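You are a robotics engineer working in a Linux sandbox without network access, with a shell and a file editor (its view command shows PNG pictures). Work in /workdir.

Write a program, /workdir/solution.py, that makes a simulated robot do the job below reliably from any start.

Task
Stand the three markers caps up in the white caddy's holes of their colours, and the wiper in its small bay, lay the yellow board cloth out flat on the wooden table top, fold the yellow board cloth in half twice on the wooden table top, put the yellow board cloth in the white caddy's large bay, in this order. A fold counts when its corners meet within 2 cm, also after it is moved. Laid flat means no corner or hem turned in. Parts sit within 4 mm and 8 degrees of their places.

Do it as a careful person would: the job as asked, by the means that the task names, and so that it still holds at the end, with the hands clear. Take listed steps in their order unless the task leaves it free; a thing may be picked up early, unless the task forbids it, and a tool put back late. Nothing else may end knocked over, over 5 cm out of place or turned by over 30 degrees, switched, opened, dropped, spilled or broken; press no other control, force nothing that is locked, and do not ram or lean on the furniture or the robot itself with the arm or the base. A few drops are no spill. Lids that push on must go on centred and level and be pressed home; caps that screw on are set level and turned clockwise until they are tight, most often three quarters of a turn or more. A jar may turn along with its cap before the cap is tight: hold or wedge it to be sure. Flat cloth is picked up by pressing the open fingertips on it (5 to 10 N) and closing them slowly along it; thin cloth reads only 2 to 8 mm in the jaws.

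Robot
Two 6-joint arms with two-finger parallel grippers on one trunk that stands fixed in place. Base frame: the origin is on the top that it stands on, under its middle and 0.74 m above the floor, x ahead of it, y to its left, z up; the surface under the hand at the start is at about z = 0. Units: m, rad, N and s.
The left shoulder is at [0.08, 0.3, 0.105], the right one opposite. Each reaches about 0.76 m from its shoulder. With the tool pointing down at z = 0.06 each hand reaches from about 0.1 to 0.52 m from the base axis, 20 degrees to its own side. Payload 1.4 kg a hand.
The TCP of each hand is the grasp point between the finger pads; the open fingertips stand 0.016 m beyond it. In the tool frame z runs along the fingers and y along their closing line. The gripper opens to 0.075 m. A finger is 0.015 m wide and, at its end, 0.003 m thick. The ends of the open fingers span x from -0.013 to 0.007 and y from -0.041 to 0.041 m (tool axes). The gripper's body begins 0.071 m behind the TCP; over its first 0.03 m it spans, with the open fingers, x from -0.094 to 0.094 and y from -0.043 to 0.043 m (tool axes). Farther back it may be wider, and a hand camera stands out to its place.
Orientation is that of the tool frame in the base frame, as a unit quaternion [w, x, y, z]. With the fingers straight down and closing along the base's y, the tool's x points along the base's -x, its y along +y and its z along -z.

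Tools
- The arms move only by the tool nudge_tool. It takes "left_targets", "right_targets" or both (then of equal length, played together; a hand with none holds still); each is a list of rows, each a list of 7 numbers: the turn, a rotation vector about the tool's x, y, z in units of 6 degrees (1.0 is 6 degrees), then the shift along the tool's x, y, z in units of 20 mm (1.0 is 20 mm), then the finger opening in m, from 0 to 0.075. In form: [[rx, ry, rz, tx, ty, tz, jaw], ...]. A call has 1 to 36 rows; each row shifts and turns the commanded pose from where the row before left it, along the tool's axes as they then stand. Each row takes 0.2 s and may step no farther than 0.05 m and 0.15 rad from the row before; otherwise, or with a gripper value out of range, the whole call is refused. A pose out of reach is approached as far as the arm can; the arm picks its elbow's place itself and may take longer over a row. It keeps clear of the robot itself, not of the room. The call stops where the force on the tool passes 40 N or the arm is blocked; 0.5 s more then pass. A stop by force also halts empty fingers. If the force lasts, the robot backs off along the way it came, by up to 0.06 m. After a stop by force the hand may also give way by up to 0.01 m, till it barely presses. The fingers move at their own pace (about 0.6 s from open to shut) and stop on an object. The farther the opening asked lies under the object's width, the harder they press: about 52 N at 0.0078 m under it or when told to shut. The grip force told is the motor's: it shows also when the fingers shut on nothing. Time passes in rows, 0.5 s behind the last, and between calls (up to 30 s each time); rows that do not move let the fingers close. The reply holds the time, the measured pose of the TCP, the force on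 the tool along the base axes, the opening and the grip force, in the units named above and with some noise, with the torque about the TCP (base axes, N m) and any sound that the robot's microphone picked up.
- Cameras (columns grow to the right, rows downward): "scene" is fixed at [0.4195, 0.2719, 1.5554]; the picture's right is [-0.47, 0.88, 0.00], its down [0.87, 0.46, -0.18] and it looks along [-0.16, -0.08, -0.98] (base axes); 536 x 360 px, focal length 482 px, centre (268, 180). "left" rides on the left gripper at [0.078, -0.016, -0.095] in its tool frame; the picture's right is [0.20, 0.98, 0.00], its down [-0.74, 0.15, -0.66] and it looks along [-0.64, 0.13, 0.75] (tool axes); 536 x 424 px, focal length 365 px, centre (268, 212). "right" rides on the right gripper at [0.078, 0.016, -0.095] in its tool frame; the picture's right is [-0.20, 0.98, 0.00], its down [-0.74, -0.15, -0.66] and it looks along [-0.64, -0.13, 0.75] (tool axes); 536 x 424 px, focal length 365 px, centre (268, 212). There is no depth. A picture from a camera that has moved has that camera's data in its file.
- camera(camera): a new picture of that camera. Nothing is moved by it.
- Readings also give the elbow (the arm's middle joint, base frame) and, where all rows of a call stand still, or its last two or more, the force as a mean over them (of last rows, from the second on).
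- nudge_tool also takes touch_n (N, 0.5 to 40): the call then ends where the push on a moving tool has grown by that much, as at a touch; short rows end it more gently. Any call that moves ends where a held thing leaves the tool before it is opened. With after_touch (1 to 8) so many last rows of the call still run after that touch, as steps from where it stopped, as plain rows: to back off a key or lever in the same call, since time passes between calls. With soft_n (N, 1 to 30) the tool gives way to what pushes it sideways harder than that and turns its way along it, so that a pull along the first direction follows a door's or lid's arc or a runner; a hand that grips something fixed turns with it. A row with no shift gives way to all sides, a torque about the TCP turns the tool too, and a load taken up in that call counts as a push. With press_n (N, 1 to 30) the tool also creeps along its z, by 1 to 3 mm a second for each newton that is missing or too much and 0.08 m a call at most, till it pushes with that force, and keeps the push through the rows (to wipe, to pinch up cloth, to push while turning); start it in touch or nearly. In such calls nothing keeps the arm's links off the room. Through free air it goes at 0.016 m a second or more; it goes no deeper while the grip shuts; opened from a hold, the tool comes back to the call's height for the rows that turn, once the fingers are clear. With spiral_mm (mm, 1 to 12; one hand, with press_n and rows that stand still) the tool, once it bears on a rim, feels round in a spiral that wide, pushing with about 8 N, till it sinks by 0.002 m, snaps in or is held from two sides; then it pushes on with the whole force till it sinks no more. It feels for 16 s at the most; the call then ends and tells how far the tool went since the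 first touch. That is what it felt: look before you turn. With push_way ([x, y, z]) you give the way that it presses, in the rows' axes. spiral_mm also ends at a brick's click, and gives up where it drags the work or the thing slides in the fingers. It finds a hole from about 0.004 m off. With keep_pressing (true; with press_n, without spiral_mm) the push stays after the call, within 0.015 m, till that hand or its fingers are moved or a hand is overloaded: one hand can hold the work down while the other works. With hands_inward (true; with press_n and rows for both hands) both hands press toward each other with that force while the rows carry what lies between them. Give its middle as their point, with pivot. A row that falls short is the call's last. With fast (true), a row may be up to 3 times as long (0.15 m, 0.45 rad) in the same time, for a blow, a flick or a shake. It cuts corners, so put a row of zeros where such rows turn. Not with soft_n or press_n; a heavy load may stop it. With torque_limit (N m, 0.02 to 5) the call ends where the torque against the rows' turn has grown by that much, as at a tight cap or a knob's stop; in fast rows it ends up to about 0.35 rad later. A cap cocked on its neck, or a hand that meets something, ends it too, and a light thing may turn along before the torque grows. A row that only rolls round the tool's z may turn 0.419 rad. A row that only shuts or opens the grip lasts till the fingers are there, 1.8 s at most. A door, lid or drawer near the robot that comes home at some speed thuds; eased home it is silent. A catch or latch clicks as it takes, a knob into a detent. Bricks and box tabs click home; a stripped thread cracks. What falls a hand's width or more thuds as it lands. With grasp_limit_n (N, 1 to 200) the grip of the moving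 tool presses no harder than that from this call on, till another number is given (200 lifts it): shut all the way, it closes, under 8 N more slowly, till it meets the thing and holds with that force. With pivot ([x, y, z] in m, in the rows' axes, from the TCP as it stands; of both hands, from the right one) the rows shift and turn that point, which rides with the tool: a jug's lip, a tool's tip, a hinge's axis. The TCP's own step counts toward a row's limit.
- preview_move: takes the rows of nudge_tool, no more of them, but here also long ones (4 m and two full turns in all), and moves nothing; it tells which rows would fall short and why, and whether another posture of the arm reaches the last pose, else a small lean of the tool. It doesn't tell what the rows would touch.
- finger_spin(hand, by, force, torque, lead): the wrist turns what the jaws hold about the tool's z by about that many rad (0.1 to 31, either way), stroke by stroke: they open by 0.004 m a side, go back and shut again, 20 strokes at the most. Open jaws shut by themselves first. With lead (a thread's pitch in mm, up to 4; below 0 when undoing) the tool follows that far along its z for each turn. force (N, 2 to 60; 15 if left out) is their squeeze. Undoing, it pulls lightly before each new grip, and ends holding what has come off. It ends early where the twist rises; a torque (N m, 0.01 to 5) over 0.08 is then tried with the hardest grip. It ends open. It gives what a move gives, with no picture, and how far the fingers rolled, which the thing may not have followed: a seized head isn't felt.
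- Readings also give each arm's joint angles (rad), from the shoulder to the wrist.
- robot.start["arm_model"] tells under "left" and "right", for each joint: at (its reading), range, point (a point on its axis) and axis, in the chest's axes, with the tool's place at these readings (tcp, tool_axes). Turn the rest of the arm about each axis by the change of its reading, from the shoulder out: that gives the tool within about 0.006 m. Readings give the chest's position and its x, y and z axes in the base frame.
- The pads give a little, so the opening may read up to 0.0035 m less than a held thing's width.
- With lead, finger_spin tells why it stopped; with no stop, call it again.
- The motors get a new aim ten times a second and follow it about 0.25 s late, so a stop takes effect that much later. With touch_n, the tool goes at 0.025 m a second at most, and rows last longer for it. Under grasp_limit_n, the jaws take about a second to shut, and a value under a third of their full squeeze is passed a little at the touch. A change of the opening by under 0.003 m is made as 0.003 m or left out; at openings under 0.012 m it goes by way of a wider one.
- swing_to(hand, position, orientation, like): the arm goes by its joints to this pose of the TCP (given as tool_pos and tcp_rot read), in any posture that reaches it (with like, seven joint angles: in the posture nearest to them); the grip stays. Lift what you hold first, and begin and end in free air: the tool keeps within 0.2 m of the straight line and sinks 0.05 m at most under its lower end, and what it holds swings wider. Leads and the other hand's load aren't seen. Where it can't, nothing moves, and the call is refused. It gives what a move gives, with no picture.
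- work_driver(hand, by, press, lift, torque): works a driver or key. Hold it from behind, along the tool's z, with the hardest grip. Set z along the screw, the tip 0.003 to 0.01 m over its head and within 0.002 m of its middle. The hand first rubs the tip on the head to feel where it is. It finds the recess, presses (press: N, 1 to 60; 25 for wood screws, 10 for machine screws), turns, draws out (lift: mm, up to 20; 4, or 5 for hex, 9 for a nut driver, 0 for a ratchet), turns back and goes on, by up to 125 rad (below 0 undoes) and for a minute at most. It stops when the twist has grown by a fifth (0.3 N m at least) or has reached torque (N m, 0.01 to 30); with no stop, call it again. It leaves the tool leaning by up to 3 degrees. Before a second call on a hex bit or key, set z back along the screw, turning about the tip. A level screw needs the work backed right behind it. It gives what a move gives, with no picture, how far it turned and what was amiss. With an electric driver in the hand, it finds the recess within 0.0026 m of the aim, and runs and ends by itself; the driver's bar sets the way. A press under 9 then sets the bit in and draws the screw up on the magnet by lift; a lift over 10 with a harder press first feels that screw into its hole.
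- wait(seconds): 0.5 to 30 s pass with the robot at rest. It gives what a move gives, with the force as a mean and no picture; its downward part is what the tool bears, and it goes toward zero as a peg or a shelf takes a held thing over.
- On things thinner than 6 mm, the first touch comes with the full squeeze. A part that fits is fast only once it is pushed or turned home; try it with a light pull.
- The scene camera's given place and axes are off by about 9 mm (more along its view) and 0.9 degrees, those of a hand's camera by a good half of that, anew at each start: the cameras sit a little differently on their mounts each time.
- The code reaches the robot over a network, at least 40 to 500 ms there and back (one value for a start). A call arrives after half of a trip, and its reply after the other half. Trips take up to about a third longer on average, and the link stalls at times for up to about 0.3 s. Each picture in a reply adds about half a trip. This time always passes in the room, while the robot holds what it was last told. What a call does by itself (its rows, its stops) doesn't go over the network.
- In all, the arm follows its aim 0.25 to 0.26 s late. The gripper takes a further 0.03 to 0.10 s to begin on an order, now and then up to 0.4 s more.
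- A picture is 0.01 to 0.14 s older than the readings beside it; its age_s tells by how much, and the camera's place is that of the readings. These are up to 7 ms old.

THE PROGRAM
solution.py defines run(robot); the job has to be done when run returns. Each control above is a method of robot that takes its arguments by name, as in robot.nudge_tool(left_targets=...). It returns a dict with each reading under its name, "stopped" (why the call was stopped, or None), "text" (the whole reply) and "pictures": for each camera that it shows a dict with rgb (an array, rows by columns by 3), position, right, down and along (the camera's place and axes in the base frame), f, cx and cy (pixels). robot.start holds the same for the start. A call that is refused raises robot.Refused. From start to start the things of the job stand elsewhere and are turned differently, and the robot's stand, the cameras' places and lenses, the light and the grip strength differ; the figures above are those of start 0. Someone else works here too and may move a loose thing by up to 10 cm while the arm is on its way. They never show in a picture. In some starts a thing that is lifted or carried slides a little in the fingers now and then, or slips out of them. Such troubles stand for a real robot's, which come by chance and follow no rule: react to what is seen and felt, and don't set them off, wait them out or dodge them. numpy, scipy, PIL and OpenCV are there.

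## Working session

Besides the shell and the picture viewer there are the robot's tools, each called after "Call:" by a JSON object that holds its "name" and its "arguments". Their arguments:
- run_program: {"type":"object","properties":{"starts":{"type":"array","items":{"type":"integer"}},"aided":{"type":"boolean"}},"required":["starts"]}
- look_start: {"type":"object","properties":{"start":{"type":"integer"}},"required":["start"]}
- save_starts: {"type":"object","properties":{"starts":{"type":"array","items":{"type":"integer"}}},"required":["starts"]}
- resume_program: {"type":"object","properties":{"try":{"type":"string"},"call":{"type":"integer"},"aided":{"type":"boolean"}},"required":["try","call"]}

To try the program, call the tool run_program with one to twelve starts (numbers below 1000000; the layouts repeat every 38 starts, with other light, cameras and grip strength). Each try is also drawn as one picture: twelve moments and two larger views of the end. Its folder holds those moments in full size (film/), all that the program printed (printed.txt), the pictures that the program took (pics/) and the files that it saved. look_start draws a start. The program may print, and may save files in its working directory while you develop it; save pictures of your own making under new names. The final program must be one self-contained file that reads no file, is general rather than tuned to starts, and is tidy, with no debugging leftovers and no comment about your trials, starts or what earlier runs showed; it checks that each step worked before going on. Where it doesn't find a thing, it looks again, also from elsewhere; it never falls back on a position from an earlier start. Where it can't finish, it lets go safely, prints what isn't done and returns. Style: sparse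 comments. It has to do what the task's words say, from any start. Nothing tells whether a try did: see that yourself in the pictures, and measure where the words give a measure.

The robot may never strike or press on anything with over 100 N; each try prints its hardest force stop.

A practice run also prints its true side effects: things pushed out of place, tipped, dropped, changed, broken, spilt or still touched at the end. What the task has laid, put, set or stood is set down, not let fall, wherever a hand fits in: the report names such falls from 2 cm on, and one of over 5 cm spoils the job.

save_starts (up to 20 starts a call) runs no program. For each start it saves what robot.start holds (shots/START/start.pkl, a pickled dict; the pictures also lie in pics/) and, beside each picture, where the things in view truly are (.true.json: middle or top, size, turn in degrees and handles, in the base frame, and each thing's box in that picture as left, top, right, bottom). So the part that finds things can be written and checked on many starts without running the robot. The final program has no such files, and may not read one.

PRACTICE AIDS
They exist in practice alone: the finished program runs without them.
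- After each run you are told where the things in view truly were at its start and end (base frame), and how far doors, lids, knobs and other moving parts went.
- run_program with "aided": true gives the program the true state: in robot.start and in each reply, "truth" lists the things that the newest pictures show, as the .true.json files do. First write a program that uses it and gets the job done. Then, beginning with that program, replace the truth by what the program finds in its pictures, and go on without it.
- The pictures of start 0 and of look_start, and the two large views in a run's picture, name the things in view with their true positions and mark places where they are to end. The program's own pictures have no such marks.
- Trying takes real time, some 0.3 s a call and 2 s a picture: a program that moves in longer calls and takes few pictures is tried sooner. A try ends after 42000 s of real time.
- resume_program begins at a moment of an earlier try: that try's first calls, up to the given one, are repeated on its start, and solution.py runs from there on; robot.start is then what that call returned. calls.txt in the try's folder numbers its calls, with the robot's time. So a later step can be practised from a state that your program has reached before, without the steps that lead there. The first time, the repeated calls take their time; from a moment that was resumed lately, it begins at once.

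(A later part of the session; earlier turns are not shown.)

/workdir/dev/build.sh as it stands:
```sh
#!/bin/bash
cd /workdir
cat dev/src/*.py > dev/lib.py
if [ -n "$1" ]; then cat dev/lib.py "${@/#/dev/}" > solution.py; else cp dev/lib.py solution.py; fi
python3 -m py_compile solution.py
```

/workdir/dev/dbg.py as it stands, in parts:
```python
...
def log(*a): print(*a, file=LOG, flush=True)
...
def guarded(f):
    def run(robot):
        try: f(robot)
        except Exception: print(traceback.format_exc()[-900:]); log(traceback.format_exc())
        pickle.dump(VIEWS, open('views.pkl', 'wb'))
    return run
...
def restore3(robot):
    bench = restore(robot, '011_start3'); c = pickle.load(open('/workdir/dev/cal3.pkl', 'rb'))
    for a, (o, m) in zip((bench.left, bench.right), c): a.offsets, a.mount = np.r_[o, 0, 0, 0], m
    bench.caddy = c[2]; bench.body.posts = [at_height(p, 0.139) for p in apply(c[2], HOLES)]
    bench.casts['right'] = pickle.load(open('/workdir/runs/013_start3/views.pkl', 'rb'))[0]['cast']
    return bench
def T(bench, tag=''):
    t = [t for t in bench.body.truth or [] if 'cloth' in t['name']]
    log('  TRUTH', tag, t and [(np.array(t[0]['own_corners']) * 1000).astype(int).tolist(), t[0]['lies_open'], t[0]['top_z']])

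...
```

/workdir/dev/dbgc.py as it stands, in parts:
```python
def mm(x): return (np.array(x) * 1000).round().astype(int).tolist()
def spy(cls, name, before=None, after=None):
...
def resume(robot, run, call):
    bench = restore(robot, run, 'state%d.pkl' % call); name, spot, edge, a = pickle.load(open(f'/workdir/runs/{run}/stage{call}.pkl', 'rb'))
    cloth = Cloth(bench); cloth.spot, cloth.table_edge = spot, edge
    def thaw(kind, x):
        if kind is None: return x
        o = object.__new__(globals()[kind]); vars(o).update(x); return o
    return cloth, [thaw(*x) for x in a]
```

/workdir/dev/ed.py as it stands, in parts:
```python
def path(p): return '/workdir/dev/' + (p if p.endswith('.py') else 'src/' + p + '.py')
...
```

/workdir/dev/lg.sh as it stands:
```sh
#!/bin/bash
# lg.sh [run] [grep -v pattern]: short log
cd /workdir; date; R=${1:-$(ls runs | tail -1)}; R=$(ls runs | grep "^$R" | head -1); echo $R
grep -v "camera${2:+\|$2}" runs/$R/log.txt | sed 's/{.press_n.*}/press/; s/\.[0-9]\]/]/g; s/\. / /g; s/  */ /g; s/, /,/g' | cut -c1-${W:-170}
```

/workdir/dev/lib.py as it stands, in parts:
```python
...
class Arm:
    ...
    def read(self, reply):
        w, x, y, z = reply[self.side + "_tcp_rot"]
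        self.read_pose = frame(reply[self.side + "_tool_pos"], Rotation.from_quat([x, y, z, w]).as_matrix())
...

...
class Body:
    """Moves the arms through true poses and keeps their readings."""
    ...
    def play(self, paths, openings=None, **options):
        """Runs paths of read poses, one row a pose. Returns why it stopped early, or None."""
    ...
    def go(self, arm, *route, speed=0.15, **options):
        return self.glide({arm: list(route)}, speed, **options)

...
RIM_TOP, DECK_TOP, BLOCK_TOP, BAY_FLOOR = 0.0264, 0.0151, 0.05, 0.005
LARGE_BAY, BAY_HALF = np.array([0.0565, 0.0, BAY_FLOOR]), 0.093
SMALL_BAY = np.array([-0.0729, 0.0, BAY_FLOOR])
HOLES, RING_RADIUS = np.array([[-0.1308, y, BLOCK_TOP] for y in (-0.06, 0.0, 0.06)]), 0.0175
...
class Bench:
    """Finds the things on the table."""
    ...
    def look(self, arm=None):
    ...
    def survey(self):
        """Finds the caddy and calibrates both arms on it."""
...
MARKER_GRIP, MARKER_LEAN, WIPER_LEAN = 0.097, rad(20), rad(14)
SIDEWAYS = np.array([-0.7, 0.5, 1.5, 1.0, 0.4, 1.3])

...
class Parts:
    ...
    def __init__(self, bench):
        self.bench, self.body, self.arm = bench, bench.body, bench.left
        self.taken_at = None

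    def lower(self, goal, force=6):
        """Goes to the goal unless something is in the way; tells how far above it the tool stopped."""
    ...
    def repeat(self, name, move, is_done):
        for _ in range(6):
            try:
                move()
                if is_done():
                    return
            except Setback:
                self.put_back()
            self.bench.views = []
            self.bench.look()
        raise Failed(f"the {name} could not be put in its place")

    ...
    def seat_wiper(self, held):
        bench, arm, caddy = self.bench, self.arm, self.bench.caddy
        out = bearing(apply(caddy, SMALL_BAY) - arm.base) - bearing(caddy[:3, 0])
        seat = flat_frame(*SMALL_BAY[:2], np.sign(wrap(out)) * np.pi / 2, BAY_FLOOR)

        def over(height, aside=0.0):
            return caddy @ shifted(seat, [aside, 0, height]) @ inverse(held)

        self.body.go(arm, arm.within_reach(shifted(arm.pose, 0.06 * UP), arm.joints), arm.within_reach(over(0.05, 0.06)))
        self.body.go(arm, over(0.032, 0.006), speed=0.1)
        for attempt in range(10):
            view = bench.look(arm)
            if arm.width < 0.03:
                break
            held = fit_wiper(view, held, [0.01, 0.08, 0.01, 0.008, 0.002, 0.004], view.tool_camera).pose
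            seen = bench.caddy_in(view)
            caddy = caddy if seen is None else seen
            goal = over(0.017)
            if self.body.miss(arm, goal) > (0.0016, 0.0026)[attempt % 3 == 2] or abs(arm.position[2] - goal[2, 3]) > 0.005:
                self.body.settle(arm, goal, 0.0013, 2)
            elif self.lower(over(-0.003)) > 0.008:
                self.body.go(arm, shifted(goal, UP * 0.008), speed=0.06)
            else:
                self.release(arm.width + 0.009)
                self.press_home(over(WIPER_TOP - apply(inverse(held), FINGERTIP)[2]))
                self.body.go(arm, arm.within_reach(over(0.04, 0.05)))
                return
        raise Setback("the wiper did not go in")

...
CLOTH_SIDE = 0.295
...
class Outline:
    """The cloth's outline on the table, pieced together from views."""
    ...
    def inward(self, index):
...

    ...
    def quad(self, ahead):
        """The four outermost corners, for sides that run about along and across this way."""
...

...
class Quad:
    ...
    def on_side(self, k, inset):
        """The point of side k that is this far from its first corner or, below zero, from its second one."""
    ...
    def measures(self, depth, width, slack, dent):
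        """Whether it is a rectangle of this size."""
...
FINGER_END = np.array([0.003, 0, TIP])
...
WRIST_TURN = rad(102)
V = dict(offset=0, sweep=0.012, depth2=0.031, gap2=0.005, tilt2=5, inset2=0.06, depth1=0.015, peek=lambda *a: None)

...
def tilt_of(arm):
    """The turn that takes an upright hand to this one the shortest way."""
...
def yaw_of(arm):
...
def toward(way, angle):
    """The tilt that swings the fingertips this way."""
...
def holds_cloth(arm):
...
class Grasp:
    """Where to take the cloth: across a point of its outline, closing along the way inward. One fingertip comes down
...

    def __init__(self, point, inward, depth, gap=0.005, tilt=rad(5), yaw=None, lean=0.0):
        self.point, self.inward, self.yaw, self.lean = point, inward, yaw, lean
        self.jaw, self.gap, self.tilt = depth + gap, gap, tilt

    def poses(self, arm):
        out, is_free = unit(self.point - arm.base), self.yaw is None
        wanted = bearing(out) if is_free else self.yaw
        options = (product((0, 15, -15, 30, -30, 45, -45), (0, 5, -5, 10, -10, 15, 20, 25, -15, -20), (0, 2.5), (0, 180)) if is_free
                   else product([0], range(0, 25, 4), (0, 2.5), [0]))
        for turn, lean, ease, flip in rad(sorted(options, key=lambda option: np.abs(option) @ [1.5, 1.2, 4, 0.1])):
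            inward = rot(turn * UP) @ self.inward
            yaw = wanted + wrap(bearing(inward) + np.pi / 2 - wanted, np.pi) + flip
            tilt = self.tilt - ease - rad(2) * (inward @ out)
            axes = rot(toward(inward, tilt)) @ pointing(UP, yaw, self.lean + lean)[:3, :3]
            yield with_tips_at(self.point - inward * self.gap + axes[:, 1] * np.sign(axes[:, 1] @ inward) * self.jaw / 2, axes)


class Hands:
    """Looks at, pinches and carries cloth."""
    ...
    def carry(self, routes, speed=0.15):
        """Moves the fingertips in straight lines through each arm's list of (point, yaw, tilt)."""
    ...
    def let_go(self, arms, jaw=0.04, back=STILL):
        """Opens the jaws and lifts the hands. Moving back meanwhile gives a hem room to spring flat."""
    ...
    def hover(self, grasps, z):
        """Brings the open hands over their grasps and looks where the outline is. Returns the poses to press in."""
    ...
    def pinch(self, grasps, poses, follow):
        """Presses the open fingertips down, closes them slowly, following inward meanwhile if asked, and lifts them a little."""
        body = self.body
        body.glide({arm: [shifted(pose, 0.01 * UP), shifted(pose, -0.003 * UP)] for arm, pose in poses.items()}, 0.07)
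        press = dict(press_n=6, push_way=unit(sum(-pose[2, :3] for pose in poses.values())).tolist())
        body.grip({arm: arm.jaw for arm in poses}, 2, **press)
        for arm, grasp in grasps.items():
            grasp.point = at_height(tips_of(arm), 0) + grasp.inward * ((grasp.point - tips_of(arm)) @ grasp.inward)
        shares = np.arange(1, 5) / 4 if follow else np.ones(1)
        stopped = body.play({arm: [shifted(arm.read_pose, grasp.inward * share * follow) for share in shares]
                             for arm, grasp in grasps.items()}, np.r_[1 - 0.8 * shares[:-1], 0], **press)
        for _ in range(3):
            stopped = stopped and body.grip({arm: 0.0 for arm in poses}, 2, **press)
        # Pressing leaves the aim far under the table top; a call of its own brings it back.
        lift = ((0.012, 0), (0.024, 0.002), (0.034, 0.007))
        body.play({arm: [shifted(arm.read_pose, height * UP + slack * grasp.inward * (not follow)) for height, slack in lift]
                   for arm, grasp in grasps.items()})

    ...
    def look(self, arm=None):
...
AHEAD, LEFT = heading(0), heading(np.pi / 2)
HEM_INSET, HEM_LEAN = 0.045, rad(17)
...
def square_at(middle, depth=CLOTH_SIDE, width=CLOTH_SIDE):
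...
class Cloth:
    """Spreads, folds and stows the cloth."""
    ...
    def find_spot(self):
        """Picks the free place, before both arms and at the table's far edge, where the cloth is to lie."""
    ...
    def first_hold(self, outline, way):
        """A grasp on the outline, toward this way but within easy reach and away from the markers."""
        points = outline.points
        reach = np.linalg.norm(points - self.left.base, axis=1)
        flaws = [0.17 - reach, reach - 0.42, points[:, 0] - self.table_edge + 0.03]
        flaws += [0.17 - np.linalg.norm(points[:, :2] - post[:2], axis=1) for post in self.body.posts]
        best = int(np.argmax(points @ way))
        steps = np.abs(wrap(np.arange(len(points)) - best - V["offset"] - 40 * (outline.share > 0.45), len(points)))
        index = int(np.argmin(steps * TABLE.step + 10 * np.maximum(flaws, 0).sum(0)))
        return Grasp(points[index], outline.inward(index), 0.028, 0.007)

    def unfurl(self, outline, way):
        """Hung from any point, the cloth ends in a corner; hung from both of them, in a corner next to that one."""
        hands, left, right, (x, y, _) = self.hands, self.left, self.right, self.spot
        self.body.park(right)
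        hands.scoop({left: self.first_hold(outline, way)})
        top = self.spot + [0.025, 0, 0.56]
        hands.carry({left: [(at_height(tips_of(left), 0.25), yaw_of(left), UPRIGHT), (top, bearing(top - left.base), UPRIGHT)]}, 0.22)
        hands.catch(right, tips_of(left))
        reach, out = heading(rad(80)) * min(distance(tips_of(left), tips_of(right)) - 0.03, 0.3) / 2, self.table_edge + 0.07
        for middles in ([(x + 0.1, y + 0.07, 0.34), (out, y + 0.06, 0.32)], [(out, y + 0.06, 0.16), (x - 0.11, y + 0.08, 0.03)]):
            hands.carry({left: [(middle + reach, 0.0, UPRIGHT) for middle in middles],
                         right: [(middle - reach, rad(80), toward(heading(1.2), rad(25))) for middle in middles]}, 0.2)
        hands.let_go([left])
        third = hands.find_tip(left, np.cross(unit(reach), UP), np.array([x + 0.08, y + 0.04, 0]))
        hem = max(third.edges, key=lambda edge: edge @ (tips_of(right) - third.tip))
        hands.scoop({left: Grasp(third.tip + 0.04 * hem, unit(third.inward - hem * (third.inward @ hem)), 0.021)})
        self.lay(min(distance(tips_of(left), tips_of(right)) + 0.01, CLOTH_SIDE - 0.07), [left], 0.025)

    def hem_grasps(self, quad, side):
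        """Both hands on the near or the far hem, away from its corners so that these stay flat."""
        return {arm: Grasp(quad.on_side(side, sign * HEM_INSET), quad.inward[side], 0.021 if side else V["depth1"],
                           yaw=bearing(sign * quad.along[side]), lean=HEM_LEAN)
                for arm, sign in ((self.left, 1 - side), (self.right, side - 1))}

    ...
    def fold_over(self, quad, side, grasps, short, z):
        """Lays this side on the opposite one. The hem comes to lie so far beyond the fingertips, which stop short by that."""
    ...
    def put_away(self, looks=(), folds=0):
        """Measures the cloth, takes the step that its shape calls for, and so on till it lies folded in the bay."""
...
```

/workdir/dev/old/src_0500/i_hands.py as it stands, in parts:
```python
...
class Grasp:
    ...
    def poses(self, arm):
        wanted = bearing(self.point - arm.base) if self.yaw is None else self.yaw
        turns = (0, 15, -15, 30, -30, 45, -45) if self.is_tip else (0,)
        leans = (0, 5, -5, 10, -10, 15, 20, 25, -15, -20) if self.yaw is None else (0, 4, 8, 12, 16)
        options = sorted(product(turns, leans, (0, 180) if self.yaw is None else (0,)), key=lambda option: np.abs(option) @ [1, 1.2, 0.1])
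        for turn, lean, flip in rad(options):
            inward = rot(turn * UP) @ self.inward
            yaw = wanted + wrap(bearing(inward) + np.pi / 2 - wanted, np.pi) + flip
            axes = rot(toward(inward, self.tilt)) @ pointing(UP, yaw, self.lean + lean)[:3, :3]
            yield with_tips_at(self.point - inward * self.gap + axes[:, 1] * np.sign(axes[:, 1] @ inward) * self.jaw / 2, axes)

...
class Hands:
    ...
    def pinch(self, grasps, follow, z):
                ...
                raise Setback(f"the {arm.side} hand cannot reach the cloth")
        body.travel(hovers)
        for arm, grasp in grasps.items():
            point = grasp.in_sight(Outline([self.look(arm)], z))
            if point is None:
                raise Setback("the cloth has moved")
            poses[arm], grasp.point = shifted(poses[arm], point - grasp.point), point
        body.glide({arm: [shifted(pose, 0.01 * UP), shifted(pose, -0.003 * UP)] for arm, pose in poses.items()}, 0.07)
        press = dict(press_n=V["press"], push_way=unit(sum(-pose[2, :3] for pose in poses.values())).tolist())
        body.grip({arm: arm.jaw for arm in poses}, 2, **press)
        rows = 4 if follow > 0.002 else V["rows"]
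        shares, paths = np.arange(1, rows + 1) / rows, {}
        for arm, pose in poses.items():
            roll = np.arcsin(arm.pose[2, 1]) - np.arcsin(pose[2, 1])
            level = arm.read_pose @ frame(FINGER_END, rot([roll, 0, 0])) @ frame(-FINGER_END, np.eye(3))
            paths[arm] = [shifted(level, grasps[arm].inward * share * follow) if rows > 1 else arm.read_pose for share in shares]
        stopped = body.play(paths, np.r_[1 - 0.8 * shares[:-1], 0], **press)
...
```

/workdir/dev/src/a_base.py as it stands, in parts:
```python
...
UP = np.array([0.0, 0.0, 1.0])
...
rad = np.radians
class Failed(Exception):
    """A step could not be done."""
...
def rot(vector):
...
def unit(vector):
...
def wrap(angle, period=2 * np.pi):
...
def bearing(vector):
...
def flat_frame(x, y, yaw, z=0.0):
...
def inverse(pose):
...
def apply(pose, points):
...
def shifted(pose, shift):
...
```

```bash
cd /workdir; cat > /tmp/e1.py <<'E'
import sys; sys.path.insert(0,'/workdir/dev'); from ed import *
sub('d_things','SMALL_BAY = np.array([-0.0729, 0.0, BAY_FLOOR])','SMALL_BAY = np.array([-0.0741, 0.0013, BAY_FLOOR])')
sub('g_parts','SIDEWAYS = ','FEELING = np.array([(0, 0, 0), (-1.5, 1.5, 0), (0, -2, 0), (-1, 3.5, 0), (1.5, 0.5, 0), (-2.5, -1, 0)]) / 1000\nSIDEWAYS = ')
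sub('g_parts','''        self.taken_at = None

    def lower''','''        self.taken_at, self.aims = None, cycle(FEELING)

    def lower''')
sub('g_parts','''        seat = flat_frame(*SMALL_BAY[:2], np.sign(wrap(out)) * np.pi / 2, BAY_FLOOR)

        def over(height, aside=0.0):
            return caddy @ shifted(seat, [aside, 0, height]) @ inverse(held)
''','''        seat, aim = flat_frame(*SMALL_BAY[:2], np.sign(wrap(out)) * np.pi / 2, BAY_FLOOR), next(self.aims)

        def over(height, aside=0.0):
            return caddy @ shifted(seat, aim + [aside, 0, height]) @ inverse(held)
''')
sub('g_parts','for attempt in range(10):','for attempt in range(16):')
sub('g_parts','''            elif self.lower(over(-0.003)) > 0.008:
                self.body.go(arm, shifted(goal, UP * 0.008), speed=0.06)
''','''            elif self.lower(over(-0.003)) > 0.008:
                aim = next(self.aims)
                self.body.go(arm, over(0.025), speed=0.06)
''')
sub('g_parts','for _ in range(6):\n            try:','for _ in range(10):\n            try:')
sub('i_hands','V = dict(offset=0,','V = dict(press=6, slow=0, offset=0,')
sub('i_hands','gap=0.005, tilt=rad(5), yaw','gap=0.005, tilt=rad(3.5), yaw')
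sub('i_hands','''(0, 5, -5, 10, -10, 15, 20, 25, -15, -20), (0, 2.5), (0, 180)) if is_free
                   else product([0], range(0, 25, 4), (0, 2.5), [0]))
        for turn, lean, ease, flip in rad(sorted(options, key=lambda option: np.abs(option) @ [1.5, 1.2, 4, 0.1])):''','''(0, 5, -5, 10, -10, 15, 20, 25, -15, -20), (0, 180)) if is_free
                   else product((0, 10, -10, 20, -20), range(0, 25, 4), [0]))
        for turn, lean, flip in rad(sorted(options, key=lambda option: np.abs(option) @ [1.5, 1.2, 0.1])):''')
sub('i_hands','''            tilt = self.tilt - ease - rad(2) * (inward @ out)
            axes = rot(toward(inward, tilt))''','''            axes = rot(toward(inward, self.tilt))''')
sub('i_hands','press = dict(press_n=6,','press = dict(press_n=V["press"],')
sub('i_hands','''        shares = np.arange(1, 5) / 4 if follow else np.ones(1)
''','''        shares = np.arange(1, 5) / 4 if follow else np.ones(1)
        if V["slow"]:
            widest = max(arm.jaw for arm in poses)
            body.play({arm: [arm.read_pose] * V["slow"] for arm in poses}, np.linspace(1, 0.0125 / min(arm.jaw for arm in poses), V["slow"] + 1)[1:], **press)
''')
sub('j_cloth','0.028, 0.007)','0.028, 0.007, rad(4))')
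sub('j_cloth','third.inward @ hem)), 0.021)})','third.inward @ hem)), 0.024)})')
sub('j_cloth','0.021 if side else V["depth1"]','0.024 if side else V["depth1"]')
E
python /tmp/e1.py; head -20 dev/src/a_base.py
```

```text
"""Tidies markers, a wiper and a board cloth into a caddy with a two-armed robot."""
from contextlib import suppress
from copy import copy
from functools import partial
from itertools import product

import cv2
import numpy as np
from scipy import ndimage
from scipy.optimize import least_squares
from scipy.spatial.transform import Rotation

UP = np.array([0.0, 0.0, 1.0])
DOWN = np.diag([-1.0, 1.0, -1.0])
JOINTS = [0, 1, 3, 4, 5, 6]
JAW_OPEN = 0.075
TIP = 0.016
rad = np.radians
```

```bash
cd /workdir; sed -i 's/^from itertools import product/from itertools import cycle, product/' dev/src/a_base.py
cat > dev/exp_s3.py <<'E'
import random, os
random.seed(os.urandom(8))
c = random.choice
def variant(cls, name, **options):
    f = getattr(cls, name)
    def g(self, *a):
        new = {k: c(v) for k, v in options.items()}; V.update(new); log('VARIANT', name, new)
        return f(self, *a)
    setattr(cls, name, g)
PRESSED = {}
_grip = Body.grip
def grip(self, jaws, rows=1, **o):
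    r = _grip(self, jaws, rows, **o)
    if 'press_n' in o and min(jaws.values()) > 0: PRESSED.update({a: (a.pose, a.width) for a in jaws})
    return r
Body.grip = grip
_pinch = Hands.pinch
def pinch(self, grasps, poses, follow):
    edges = {a: g.point for a, g in grasps.items()}
    _pinch(self, grasps, poses, follow)
    for a, g in grasps.items():
        P, w = PRESSED[a]; y = P[:3, 1] * np.sign(P[:3, 1] @ g.inward); tips = apply(P, FINGER_END)
        log('SCOOP', dict(kind=KIND[0], arm=a.side[0], n=COUNT['call'], depth=mm(g.jaw - g.gap), gap=mm(g.gap), tilt=round(float(np.degrees(g.tilt)), 1), press=V['press'], slow=V['slow'], follow=follow,
            io=round(float(g.inward @ unit(g.point - a.base)), 2), lean=int(np.degrees(np.arcsin(abs(P[2, 0])))), true_tilt=round(float(np.degrees(np.arcsin(y[2]))), 1),
            true_gap=round(float((edges[a] - tips) @ g.inward + w / 2) * 1000, 1), z=round(float(tips[2]) * 1000, 1), w=round(a.width * 1000, 1), held=bool(holds_cloth(a))))
Hands.pinch = pinch
KIND = ['job']
def trials(cloth, kind, quad, places, rounds, z, **options):
    hands, L, R = cloth.hands, cloth.left, cloth.right; KIND[0] = kind; fails = {L: 0, R: 0}; log('== trials', kind, 'call', COUNT['call'], time.strftime('%H:%M:%S'))
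    for _ in range(rounds):
        V.update(press=c([5, 12]), slow=c([0, 5])); grasps = {}
        for arm, sign in ((L, 1), (R, -1)):
            if places[arm]:
                side, inset = places[arm][0]
                how = dict(yaw=bearing(sign * quad.along[2]), lean=HEM_LEAN) if side == 2 else {}
                if side == 2: how['yaw'] = bearing(-sign * LEFT + 0.0 * AHEAD)
                grasps[arm] = Grasp(quad.on_side(side, inset), quad.inward[side], c(options['depth']), c(options['gap']), rad(c(options['tilt'])), **how)
        if not grasps: break
        try:
            poses = hands.hover(grasps, z); hands.pinch(grasps, poses, 0)
            held = [a for a in grasps if holds_cloth(a)]
            if held and kind == 'two':
                hands.carry({a: [(grasps[a].point + 0.045 * grasps[a].inward + 0.045 * UP, yaw_of(a), tilt_of(a))] for a in held}, 0.12)
                for a in held: log('PEEK', a.side[0], hands.look(a).n)
                T(cloth.bench, 'peek')
            if held:
                hands.carry({a: [(grasps[a].point + 0.013 * grasps[a].inward + 0.008 * UP, yaw_of(a), tilt_of(a))] for a in held}, 0.1)
                hands.let_go(list(grasps), 0.04)
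                for a in held: log('AFTER', a.side[0], hands.look(a).n)
                T(cloth.bench, 'after')
            for a in grasps:
                fails[a] = 0 if a in held else fails[a] + 1
                if fails[a] % 3 == 0: places[a].pop(0)
        except Setback as e:
            log('  trial setback', e); hands.let_go([L, R])
            for a in grasps: places[a].pop(0)
    KIND[0] = 'job'; V.update(press=6, slow=0)
DONE = set()
_quad = Outline.quad
_measure = Hands.measure
def measure(self, *a):
    if self.body.reply['clock'] > CAP: raise Failed('time')
    V.update(press=c([5, 12]), slow=c([0, 5]))
    o = _measure(self, *a); q = o.quad(AHEAD); cloth = CLOTH[0]; L, R = self.left, self.right
    if 'one' not in DONE and q.share > 0.75 and abs(q.lengths[2] - CLOTH_SIDE) < 0.03:
        DONE.add('one')
        trials(cloth, 'one', q, {L: [(3, .19), (3, .135), (3, .08), (2, -.105), (2, -.045)], R: [(1, -.135), (1, -.08), (2, .045), (2, .105)]}, ROUNDS[0], 0.002,
               depth=[.016, .02, .024, .028, .034], gap=[.004, .008], tilt=[1.5, 2.5, 3.5, 5, 6.5])
        return _measure(self, *a)
    if 'two' not in DONE and a[1] == 0.004 and q.measures(CLOTH_SIDE / 2, CLOTH_SIDE, 0.035, 0.03):
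        DONE.add('two')
        trials(cloth, 'two', q, {L: [(3, .06), (2, -.06), (2, -.115)], R: [(1, -.06), (2, .115), (2, .05), (1, -.1)]}, ROUNDS[1], 0.004,
               depth=[.02, .024, .028], gap=[.005, .009], tilt=[4, 5.5, 7, 9])
        return _measure(self, *a)
    return o
Hands.measure = measure
CLOTH = []; CAP = 700; ROUNDS = [8, 4]
spy(Cloth, 'put_away', lambda s, *a: CLOTH.append(s))
Cloth.is_flat = lambda s, q: q.measures(CLOTH_SIDE, CLOTH_SIDE, 0.03, 0.022) and q.share > 0.9
variant(Cloth, 'fold_once', sweep=[0, 0.012, 0.02], depth1=[0.015, 0.02])
variant(Cloth, 'fold_again', sweep=[0, 0.02, 0.035], depth2=[0.024, 0.028], gap2=[0.006], tilt2=[5.5, 7], inset2=[0.09])
V['peek'] = lambda s, grasps: ([s.bench.look(arm) for arm in grasps], T(s.bench, 'lifted'))
run = guarded(run)
E
cat > dev/exp_t3.py <<'E'
def cloth_test(robot):
    global CAP
    cloth, a = resume(robot, RUN, CALL); ROUNDS[:] = [2, 2]; CAP = robot.start['clock'] + 190
    cloth.put_away(square_at(cloth.spot - 0.03 * AHEAD, 0.23, 0.26))
run = guarded(cloth_test)
E
grep -n "==\|TRUTH measured" runs/052_start30/log.txt | cut -c1-120 | sed -n 12,50p; ls runs/052_start30/*.pkl | tr '\n' ' '; cat dev/cn.sh
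```

```text
276:== unfurl call 139 02:35:51
324:== lay call 175 02:41:44
341:  TRUTH measured [[[390, -52, 1], [221, 9, 3], [189, 290, 1], [468, 236, 1]], 0.81, 0.032]
346:== take_hem call 190 02:44:19
378:== lay call 214 02:48:50
396:  TRUTH measured [[[177, -26, 9], [468, -19, 1], [458, 276, 2], [182, 249, 8]], 0.98, 0.019]
401:== take_hem call 230 02:51:42
423:== lay call 246 02:53:53
441:  TRUTH measured [[[486, -15, 3], [190, -27, 7], [181, 261, 1], [453, 265, 8]], 0.98, 0.015]
446:== take_hem call 262 02:56:03
459:== lay call 271 02:56:59
474:  TRUTH measured [[[479, -45, 3], [184, -23, 6], [205, 268, 1], [486, 237, 8]], 1.0, 0.009]
479:== take_hem call 284 02:59:00
492:== lay call 293 03:00:50
511:  TRUTH measured [[[477, -21, 3], [180, -25, 6], [176, 267, 1], [458, 263, 8]], 1.0, 0.008]
515:== fold_once call 310 03:02:58
517:== take_hem call 310 03:02:58
542:  TRUTH measured [[[463, -33, 1], [484, -22, 3], [464, 264, 19], [450, 253, 8]], 0.5, 0.019]
545:== fold_again call 330 03:04:38
557:== set_down call 338 03:06:09
566:  TRUTH measured [[[468, -16, 1], [488, -5, 2], [462, 282, 2], [442, 264, 8]], 0.5, 0.015]
569:== fold_again call 346 03:06:35
591:  TRUTH measured [[[465, 1, 1], [485, 16, 4], [488, 6, 14], [454, 44, 19]], 0.26, 0.024]
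594:== stow call 364 03:09:28
615:  TRUTH measured [[[425, 594, 6], [443, 608, 8], [444, 605, 16], [415, 646, 24]], 0.26, 0.031]
runs/052_start30/stage106.pkl runs/052_start30/stage121.pkl runs/052_start30/stage127.pkl runs/052_start30/stage139.pkl runs/052_start30/stage175.pkl runs/052_start30/stage190.pkl runs/052_start30/stage214.pkl runs/052_start30/stage230.pkl runs/052_start30/stage246.pkl runs/052_start30/stage262.pkl runs/052_start30/stage27.pkl runs/052_start30/stage271.pkl runs/052_start30/stage284.pkl runs/052_start30/stage293.pkl runs/052_start30/stage310.pkl runs/052_start30/stage330.pkl runs/052_start30/stage338.pkl runs/052_start30/stage346.pkl runs/052_start30/stage35.pkl runs/052_start30/stage364.pkl runs/052_start30/stage54.pkl runs/052_start30/stage65.pkl runs/052_start30/stage81.pkl runs/052_start30/stage88.pkl runs/052_start30/stage97.pkl runs/052_start30/start.pkl runs/052_start30/state106.pkl runs/052_start30/state121.pkl runs/052_start30/state127.pkl runs/052_start30/state139.pkl runs/052_start30/state175.pkl runs/052_start30/state190.pkl runs/052_start30/state214.pkl runs/052_start30/state230.pkl runs/052_start30/state246.pkl runs/052_start30/state262.pkl runs/052_start30/state27.pkl runs/052_start30/state271.pkl runs/052_start30/state284.pkl runs/052_start30/state293.pkl runs/052_start30/state310.pkl runs/052_start30/state330.pkl runs/052_start30/state338.pkl runs/052_start30/state346.pkl runs/052_start30/state35.pkl runs/052_start30/state364.pkl runs/052_start30/state54.pkl runs/052_start30/state65.pkl runs/052_start30/state81.pkl runs/052_start30/state88.pkl runs/052_start30/state97.pkl runs/052_start30/views.pkl #!/bin/bash
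# cn.sh run mycall : the tool's call number for my logged call (preview_move is not counted in my log)
grep -v preview_move /workdir/runs/$1/calls.txt | sed -n "$2p"; grep -m1 "^$2 " /workdir/runs/$1/log.txt | cut -c1-60
```

```bash
cd /workdir; cat > dev/exp_t3.py <<'E'
def quick(robot):
    bench = Bench(robot); bench.survey(); cloth = Cloth(bench); CLOTH.append(cloth); cloth.find_spot(); L, R = cloth.left, cloth.right
    q = cloth.hands.measure([]).quad(AHEAD)
    trials(cloth, 'two', q, {L: [(2, .06)], R: []}, 1, 0.002, depth=[.024], gap=[.004], tilt=[3.5])
    V.update(slow=5, inset2=0.06)
    try: cloth.fold_over(q, 1, {L: Grasp(q.on_side(1, 0.07), q.inward[1], 0.024)}, 0.016, 0.004)
    except Setback as e: log(e)
run = guarded(quick)
E
dev/build.sh dbg.py dbgc.py exp_s3.py exp_t3.py; python -c "import solution" && rm -f log.txt
```

```text
(no output)
```

Call:
{"name": "run_program", "arguments": {"starts": [45], "aided": true}}

```text
start 45: the program ran to its end; ended at 81 s after 39 calls; force stops 0; side effects: none; picture: runs/056_start45/film.png
truly, at the start (base frame, m): red board marker middle [0.395, 0.388, 0.01], turned 93.0 degrees; green board marker middle [0.312, 0.238, 0.01], turned 122.0 degrees; blue board marker middle [0.394, 0.434, 0.01], turned 88.0 degrees; orange board wiper middle [0.323, 0.507, 0.015], turned 165.0 degrees; yellow board cloth middle [0.189, 0.436, 0.018], its own corners [[0.189, 0.353, 0.001], [0.083, 0.466, 0.002], [0.147, 0.486, 0.019], [0.291, 0.414, 0.001]], 29% lying open; wooden table top top [0.151, 0.035, 0.0], turned 90.0 degrees; white caddy's large bay top [0.36, 0.665, 0.005], turned 90.0 degrees; blue t-shirt middle [0.267, -0.162, 0.025], its own corners (two of the hem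, then the upper outer ends) [[0.353, -0.161, 0.002], [0.269, -0.129, 0.014], [0.29, -0.261, 0.001], [0.283, -0.088, 0.001]], the middle of its top edge [0.201, -0.249, 0.003], 19% lying open; folded blue t-shirt middle [0.315, -0.532, 0.031], turned 91.0 degrees; folded blue t-shirt middle [0.307, -0.537, 0.01], turned 89.0 degrees; white caddy middle [0.303, 0.665, 0.025], turned 90.0 degrees
truly, at the end (base frame, m): red board marker middle [0.395, 0.388, 0.01], turned 93.0 degrees; green board marker middle [0.312, 0.238, 0.01], turned 122.0 degrees; blue board marker middle [0.394, 0.434, 0.01], turned 88.0 degrees; orange board wiper middle [0.323, 0.507, 0.015], turned 165.0 degrees; yellow board cloth middle [0.189, 0.436, 0.018], its own corners [[0.189, 0.353, 0.001], [0.083, 0.466, 0.002], [0.147, 0.486, 0.019], [0.291, 0.414, 0.001]], 29% lying open; wooden table top top [0.151, 0.035, 0.0], turned 90.0 degrees; white caddy's large bay top [0.36, 0.665, 0.005], turned 90.0 degrees; blue t-shirt middle [0.267, -0.162, 0.025], its own corners (two of the hem, then the upper outer ends) [[0.353, -0.161, 0.002], [0.269, -0.129, 0.014], [0.29, -0.261, 0.001], [0.283, -0.088, 0.001]], the middle of its top edge [0.201, -0.249, 0.003], 19% lying open; white caddy middle [0.303, 0.665, 0.025], turned 90.0 degrees
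Traceback (most recent call last):
  File "solution.py", line 1987, in run
    try: f(robot)
         ~^^^^^^^
  File "solution.py", line 2159, in quick
    q = cloth.hands.measure([]).quad(AHEAD)
        ~~~~~~~~~~~~~~~~~~~^^^^
  File "solution.py", line 2143, in measure
    if 'two' not in DONE and a[1] == 0.004 and q.measures(CLOTH_SIDE / 2, CLOTH_SIDE, 0.035, 0.03):
                             ~^^^
IndexError: tuple index out of range
```

```bash
cd /workdir; W=260 dev/lg.sh 056 "fit\|cal" | tail -45
```

```text
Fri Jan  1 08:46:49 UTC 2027
056_start45
1 t1.9 r5 [ 259.8 -283.3 140] w74.9 g0 f3 roll0.2 
2 t4.0 l6 [274.9 151 124 ] w74.9 g0 f1 roll0.1 
5 t8.8 l13 [230.1 528.2 204] w74.9 g0 f1 roll28.4 
7 t12.9 l11 [224.3 507.7 148] w74.9 g0 f-2 roll29.0 
9 t16.3 l8 [181.3 662.2 151] w74.9 g0 f-1 roll8.0 
11 t21.7 l17 [218.8 655.7 127 ] w74.9 g0 f-3 roll1.4 
13 t25.6 l10 [105.4 641.2 160] w74.9 g0 f1 roll-45.8 
15 t29.7 l11 [ 98.5 648.6 249] w74.9 g0 f1 roll-28.3 
17 t33.7 r10 [218.5 43.5 125] w74.9 g0 f-2 roll-0.1 
19 t39.1 r17 [347.9 225.9 273] w74.9 g0 f4 roll-41.4 
21 t42.6 r5 [377.8 224.1 208] w74.9 g0 f-0 roll-44.4 
23 t46.0 r4 [393.6 239.9 232] w74.9 g0 f1 roll-50.9 
25 t54.1 r29 [232.3 266.6 187] w74.9 g0 f-1 roll54.3 
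27 t59.6 r17 [ 261.5 -281.9 143 ] w74.9 g0 f-0 roll-0.2 
28 t67.7 l29 [401.4 202.7 122] w74.9 g0 f2 roll-0.1 r29 [278.2 -79.2 122] w74.9 g0 f0 roll0.0 
 spot [334,124,0] 0.4980000000000005
32 t72.5 l10 [181.8 467.8 126] w74.9 g0 f0 roll0.2 
34 t74.8 l4 [233.3 410 124] w74.9 g0 f0 roll0.1 
36 t77.7 l7 [126.4 492.2 125] w74.9 g0 f-0 roll0.1 
38 t79.8 l3 [ 78.9 503.6 124] w74.9 g0 f-2 roll0.1 
 TRUTH measured [[[189,353,1],[83,466,2],[147,486,19],[291,414,1]],0.29,0.054]
 share 0.30
 quad 0.30 [[85,465],[141,347],[311,397],[231,518]] [131,178,146,156] dents [13,7,24,25] blunts [4,26,28,23] [ 5 8 17 13]
 File "solution.py",line 1987,in run
 try: f(robot)
 ~^^^^^^^
 File "solution.py",line 2159,in quick
 q = cloth.hands.measure([]).quad(AHEAD)
 ~~~~~~~~~~~~~~~~~~~^^^^
 File "solution.py",line 2143,in measure
 if 'two' not in DONE and a[1] == 0.004 and q.measures(CLOTH_SIDE / 2,CLOTH_SIDE,0.035,0.03):
 ~^^^
IndexError: tuple index out of range
```

```bash
cd /workdir; sed -i 's/measure(\[\])/measure([], 0.002)/' dev/exp_t3.py; dev/build.sh dbg.py dbgc.py exp_s3.py exp_t3.py
```

```text
(no output)
```

Call:
{"name": "run_program", "arguments": {"starts": [45], "aided": true}}

```text
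start 45: the program ran to its end; ended at 133 s after 77 calls; force stops 0; side effects: none; picture: runs/057_start45/film.png
truly, at the start (base frame, m): red board marker middle [0.395, 0.388, 0.01], turned 93.0 degrees; green board marker middle [0.312, 0.238, 0.01], turned 122.0 degrees; blue board marker middle [0.394, 0.434, 0.01], turned 88.0 degrees; orange board wiper middle [0.323, 0.507, 0.015], turned 165.0 degrees; yellow board cloth middle [0.189, 0.436, 0.018], its own corners [[0.189, 0.353, 0.001], [0.083, 0.466, 0.002], [0.147, 0.486, 0.019], [0.291, 0.414, 0.001]], 29% lying open; wooden table top top [0.151, 0.035, 0.0], turned 90.0 degrees; white caddy's large bay top [0.36, 0.665, 0.005], turned 90.0 degrees; blue t-shirt middle [0.267, -0.162, 0.025], its own corners (two of the hem, then the upper outer ends) [[0.353, -0.161, 0.002], [0.269, -0.129, 0.014], [0.29, -0.261, 0.001], [0.283, -0.088, 0.001]], the middle of its top edge [0.201, -0.249, 0.003], 19% lying open; folded blue t-shirt middle [0.315, -0.532, 0.031], turned 91.0 degrees; folded blue t-shirt middle [0.307, -0.537, 0.01], turned 89.0 degrees; white caddy middle [0.303, 0.665, 0.025], turned 90.0 degrees
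truly, at the end (base frame, m): red board marker middle [0.395, 0.388, 0.01], turned 93.0 degrees; green board marker middle [0.312, 0.238, 0.01], turned 122.0 degrees; blue board marker middle [0.394, 0.434, 0.01], turned 88.0 degrees; orange board wiper middle [0.323, 0.507, 0.015], turned 165.0 degrees; yellow board cloth middle [0.191, 0.434, 0.016], its own corners [[0.19, 0.35, 0.001], [0.083, 0.466, 0.002], [0.145, 0.486, 0.009], [0.293, 0.414, 0.001]], 29% lying open; wooden table top top [0.151, 0.035, 0.0], turned 90.0 degrees; white caddy's large bay top [0.36, 0.665, 0.005], turned 90.0 degrees; blue t-shirt middle [0.267, -0.162, 0.025], its own corners (two of the hem, then the upper outer ends) [[0.353, -0.161, 0.002], [0.269, -0.129, 0.014], [0.29, -0.261, 0.001], [0.283, -0.088, 0.001]], the middle of its top edge [0.201, -0.249, 0.003], 19% lying open; white caddy middle [0.303, 0.665, 0.025], turned 90.0 degrees
```

```bash
cd /workdir; W=260 dev/lg.sh 057 "fit\|cal" | tail -n +25
```

```text
 quad 0.30 [[84,466],[141,347],[312,397],[235,517]] [132,178,142,159] dents [13,7,23,26] blunts [5,27,27,18] [ 6 8 16 14]
 quad 0.30 [[84,466],[141,347],[312,397],[235,517]] [132,178,142,159] dents [13,7,23,26] blunts [5,27,27,18] [ 6 8 16 14]
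40 t82.1 l12 [271.3 448.3 48] w28.3 g0 f1 roll-2.9 
 sight [279,448,0] [-3,-2,0]
 TRUTH hover [[[189,353,1],[83,466,2],[147,486,19],[291,414,1]],0.29,0.054]
42 t84.4 l4 [266.3 442.4 18] w28.3 g0 f9 roll-3.7 
43 t85.7 l2 [266.2 442.5 19] w28.3 g0 f6 roll-3.7 press 
44 t91.6 l1 [265.4 441.1 19] w2.3 g15 f6 roll-3.6 press 
45 t93.0 l3 [258.5 435.5 42] w2.1 g15 f-0 roll-4.6 
 TRUTH closed [[[190,349,1],[83,466,2],[148,491,7],[289,419,1]],0.29,0.052]
 pressed [[275,446,0]]
SCOOP {'kind': 'two','arm': 'l','n': 46,'depth': 24,'gap': 4,'tilt': 3.5,'press': 5,'slow': 0,'follow': 0,'io': -1.0,'lean': 16,'true_tilt': 3.7,'true_gap': 3.3,'z': 3.1,'w': 2.1,'held': True}
47 t95.1 l3 [240.9 425.8 63] w2.1 g14 f0 roll-3.9 
PEEK l 48
 TRUTH peek [[[190,349,1],[83,466,2],[145,493,3],[289,419,1]],0.27,0.063]
49 t97.3 l4 [262.8 441.9 26] w2.1 g14 f1 roll-3.7 
50 t98.5 l1 [263.2 442 26 ] w40.3 g0 f1 roll-3.7 
51 t100.0 l3 [262.1 440.1 71] w40.3 g0 f-2 roll-4.3 
AFTER l 52
 TRUTH after [[[190,350,1],[83,466,2],[145,486,8],[293,414,1]],0.29,0.052]
53 t104.3 l14 [210.6 377.1 49 ] w29.1 g0 f-0 roll3.5 
 sight [208,366,0] [0,0,0]
 TRUTH hover [[[190,350,1],[83,466,2],[145,486,8],[293,414,1]],0.29,0.052]
56 t107.0 l4 [208.2 375.5 32] w29.1 g0 f1 roll3.4 left hand out of reach,approached as far as the arm can: row 3 (row 3: the arm would meet the robot's body; short by 0.01 m and 0.0 rad)
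57 t108.0 l2 [208.1 375.5 32] w29.1 g0 f2 roll3.4 press left hand out of reach,approached as far as the arm can: row 1 (row 1: the arm would meet the robot's body; short by 0.0 m and 0.0 rad)
58 t109.6 l5 [207.7 375.5 31] w25.2 g0 f1 roll3.5 press left hand out of reach,approached as far as the arm can: row 1 (row 1: the arm would meet the robot's body; short by 0.0 m and 0.0 rad)
59 t110.9 l1 [207.6 375.6 31] w0.0 g38 f-0 roll3.5 press 
60 t112.4 l3 [204.8 380.4 62] w0.0 g38 f-1 roll3.5 
 TRUTH closed [[[190,350,1],[83,466,2],[145,486,8],[293,414,1]],0.29,0.052]
 pressed [[208,366,0]]
SCOOP {'kind': 'job','arm': 'l','n': 61,'depth': 24,'gap': 5,'tilt': 3.5,'press': 6,'slow': 5,'follow': 0.0,'io': 0.14,'lean': 0,'true_tilt': 3.4,'true_gap': 4.7,'z': 16.7,'w': 0.0,'held': False}
62 t114.9 l5 [209.2 379.5 49] w33.0 g0 f2 roll3.5 
 sight [208,366,0] [0,0,0]
 TRUTH hover [[[190,350,1],[83,466,2],[145,486,8],[293,414,1]],0.29,0.052]
64 t117.1 l4 [207.7 377.3 33 ] w33.0 g0 f0 roll3.5 left hand out of reach,approached as far as the arm can: row 3 (row 3: the arm would meet the robot's body; short by 0.012 m and 0.0 rad)
65 t118.2 l2 [207.3 377.6 30] w33.0 g0 f1 roll3.5 press left hand out of reach,approached as far as the arm can: row 1 (row 1: the arm would meet the robot's body; short by 0.0 m and 0.0 rad)
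66 t119.5 l5 [207.1 376.9 26] w24.7 g0 f1 roll3.4 press left hand out of reach,approached as far as the arm can: row 2 (row 2: the arm would meet the robot's body; short by 0.0 m and 0.0 rad)
67 t120.8 l1 [207.3 377.2 25] w0.0 g40 f0 roll3.4 press 
68 t122.2 l3 [204.8 383.3 56] w0.0 g41 f-1 roll3.5 
 TRUTH closed [[[190,350,1],[83,466,2],[145,486,9],[293,414,1]],0.29,0.052]
 pressed [[208,366,0]]
SCOOP {'kind': 'job','arm': 'l','n': 69,'depth': 28,'gap': 5,'tilt': 3.5,'press': 6,'slow': 5,'follow': 0.0,'io': 0.14,'lean': 0,'true_tilt': 3.5,'true_gap': 4.6,'z': 14.7,'w': 0.0,'held': False}
70 t124.8 l5 [208.4 380.3 48] w36.9 g0 f2 roll3.5 
 sight [208,366,0] [0,0,0]
 TRUTH hover [[[190,350,1],[83,466,2],[145,486,9],[293,414,1]],0.29,0.052]
72 t126.8 l4 [207.1 379.8 29] w36.9 g0 f1 roll3.5 left hand out of reach,approached as far as the arm can: row 3 (row 3: the arm would meet the robot's body; short by 0.01 m and 0.0 rad)
73 t127.9 l2 [207.3 379.4 28] w36.9 g0 f1 roll3.5 press left hand out of reach,approached as far as the arm can: row 1 (row 1: the arm would meet the robot's body; short by 0.0 m and 0.0 rad)
74 t129.4 l5 [206.8 379.4 23 ] w27.0 g0 f1 roll3.4 press left hand out of reach,approached as far as the arm can: row 2 (row 2: the arm would meet the robot's body; short by 0.0 m and 0.0 rad)
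75 t130.7 l1 [207 379.5 21] w0.0 g41 f1 roll3.4 press 
76 t132.1 l3 [203.2 384.1 51] w0.0 g41 f-1 roll3.5 
 TRUTH closed [[[190,350,1],[83,466,2],[145,486,9],[293,414,1]],0.29,0.052]
 pressed [[208,367,0]]
SCOOP {'kind': 'job','arm': 'l','n': 77,'depth': 32,'gap': 5,'tilt': 3.5,'press': 6,'slow': 5,'follow': 0.0,'io': 0.14,'lean': 0,'true_tilt': 3.5,'true_gap': 5.1,'z': 12.2,'w': 0.0,'held': False}
 !! fold_over the fingers closed on nothing
the fingers closed on nothing
```

```bash
cd /workdir; sed -n 40,48p runs/057_start45/calls.txt | cut -c1-300; python - <<'E'
import re
s=open('dev/exp_s3.py').read()
s=s.replace("KIND = ['job']","""KIND = ['job']
_play = Body.play
def play(self, paths, openings=None, **o):
    t = self.reply['clock']; r = _play(self, paths, openings, **o)
    if 'press_n' in o and self.reply['clock'] - t > 3.5: log('SLOWTEXT', self.reply['text'][:330].replace('\\n', ' / '))
    return r
Body.play = play""")
s=s.replace("    o = _measure(self, *a); q = o.quad(AHEAD); cloth","    o = _measure(self, *a); q = _quad(o, AHEAD); cloth")
open('dev/exp_s3.py','w').write(s)
E
dev/build.sh dbg.py dbgc.py exp_s3.py; python -c "import solution" && rm -f log.txt
```

```text
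40 82.1 s nudge_tool
41 82.5 s camera
42 84.4 s nudge_tool
43 85.7 s nudge_tool
44 91.6 s nudge_tool
45 93.0 s nudge_tool
46 93.4 s camera
47 95.1 s nudge_tool
48 95.4 s camera
```

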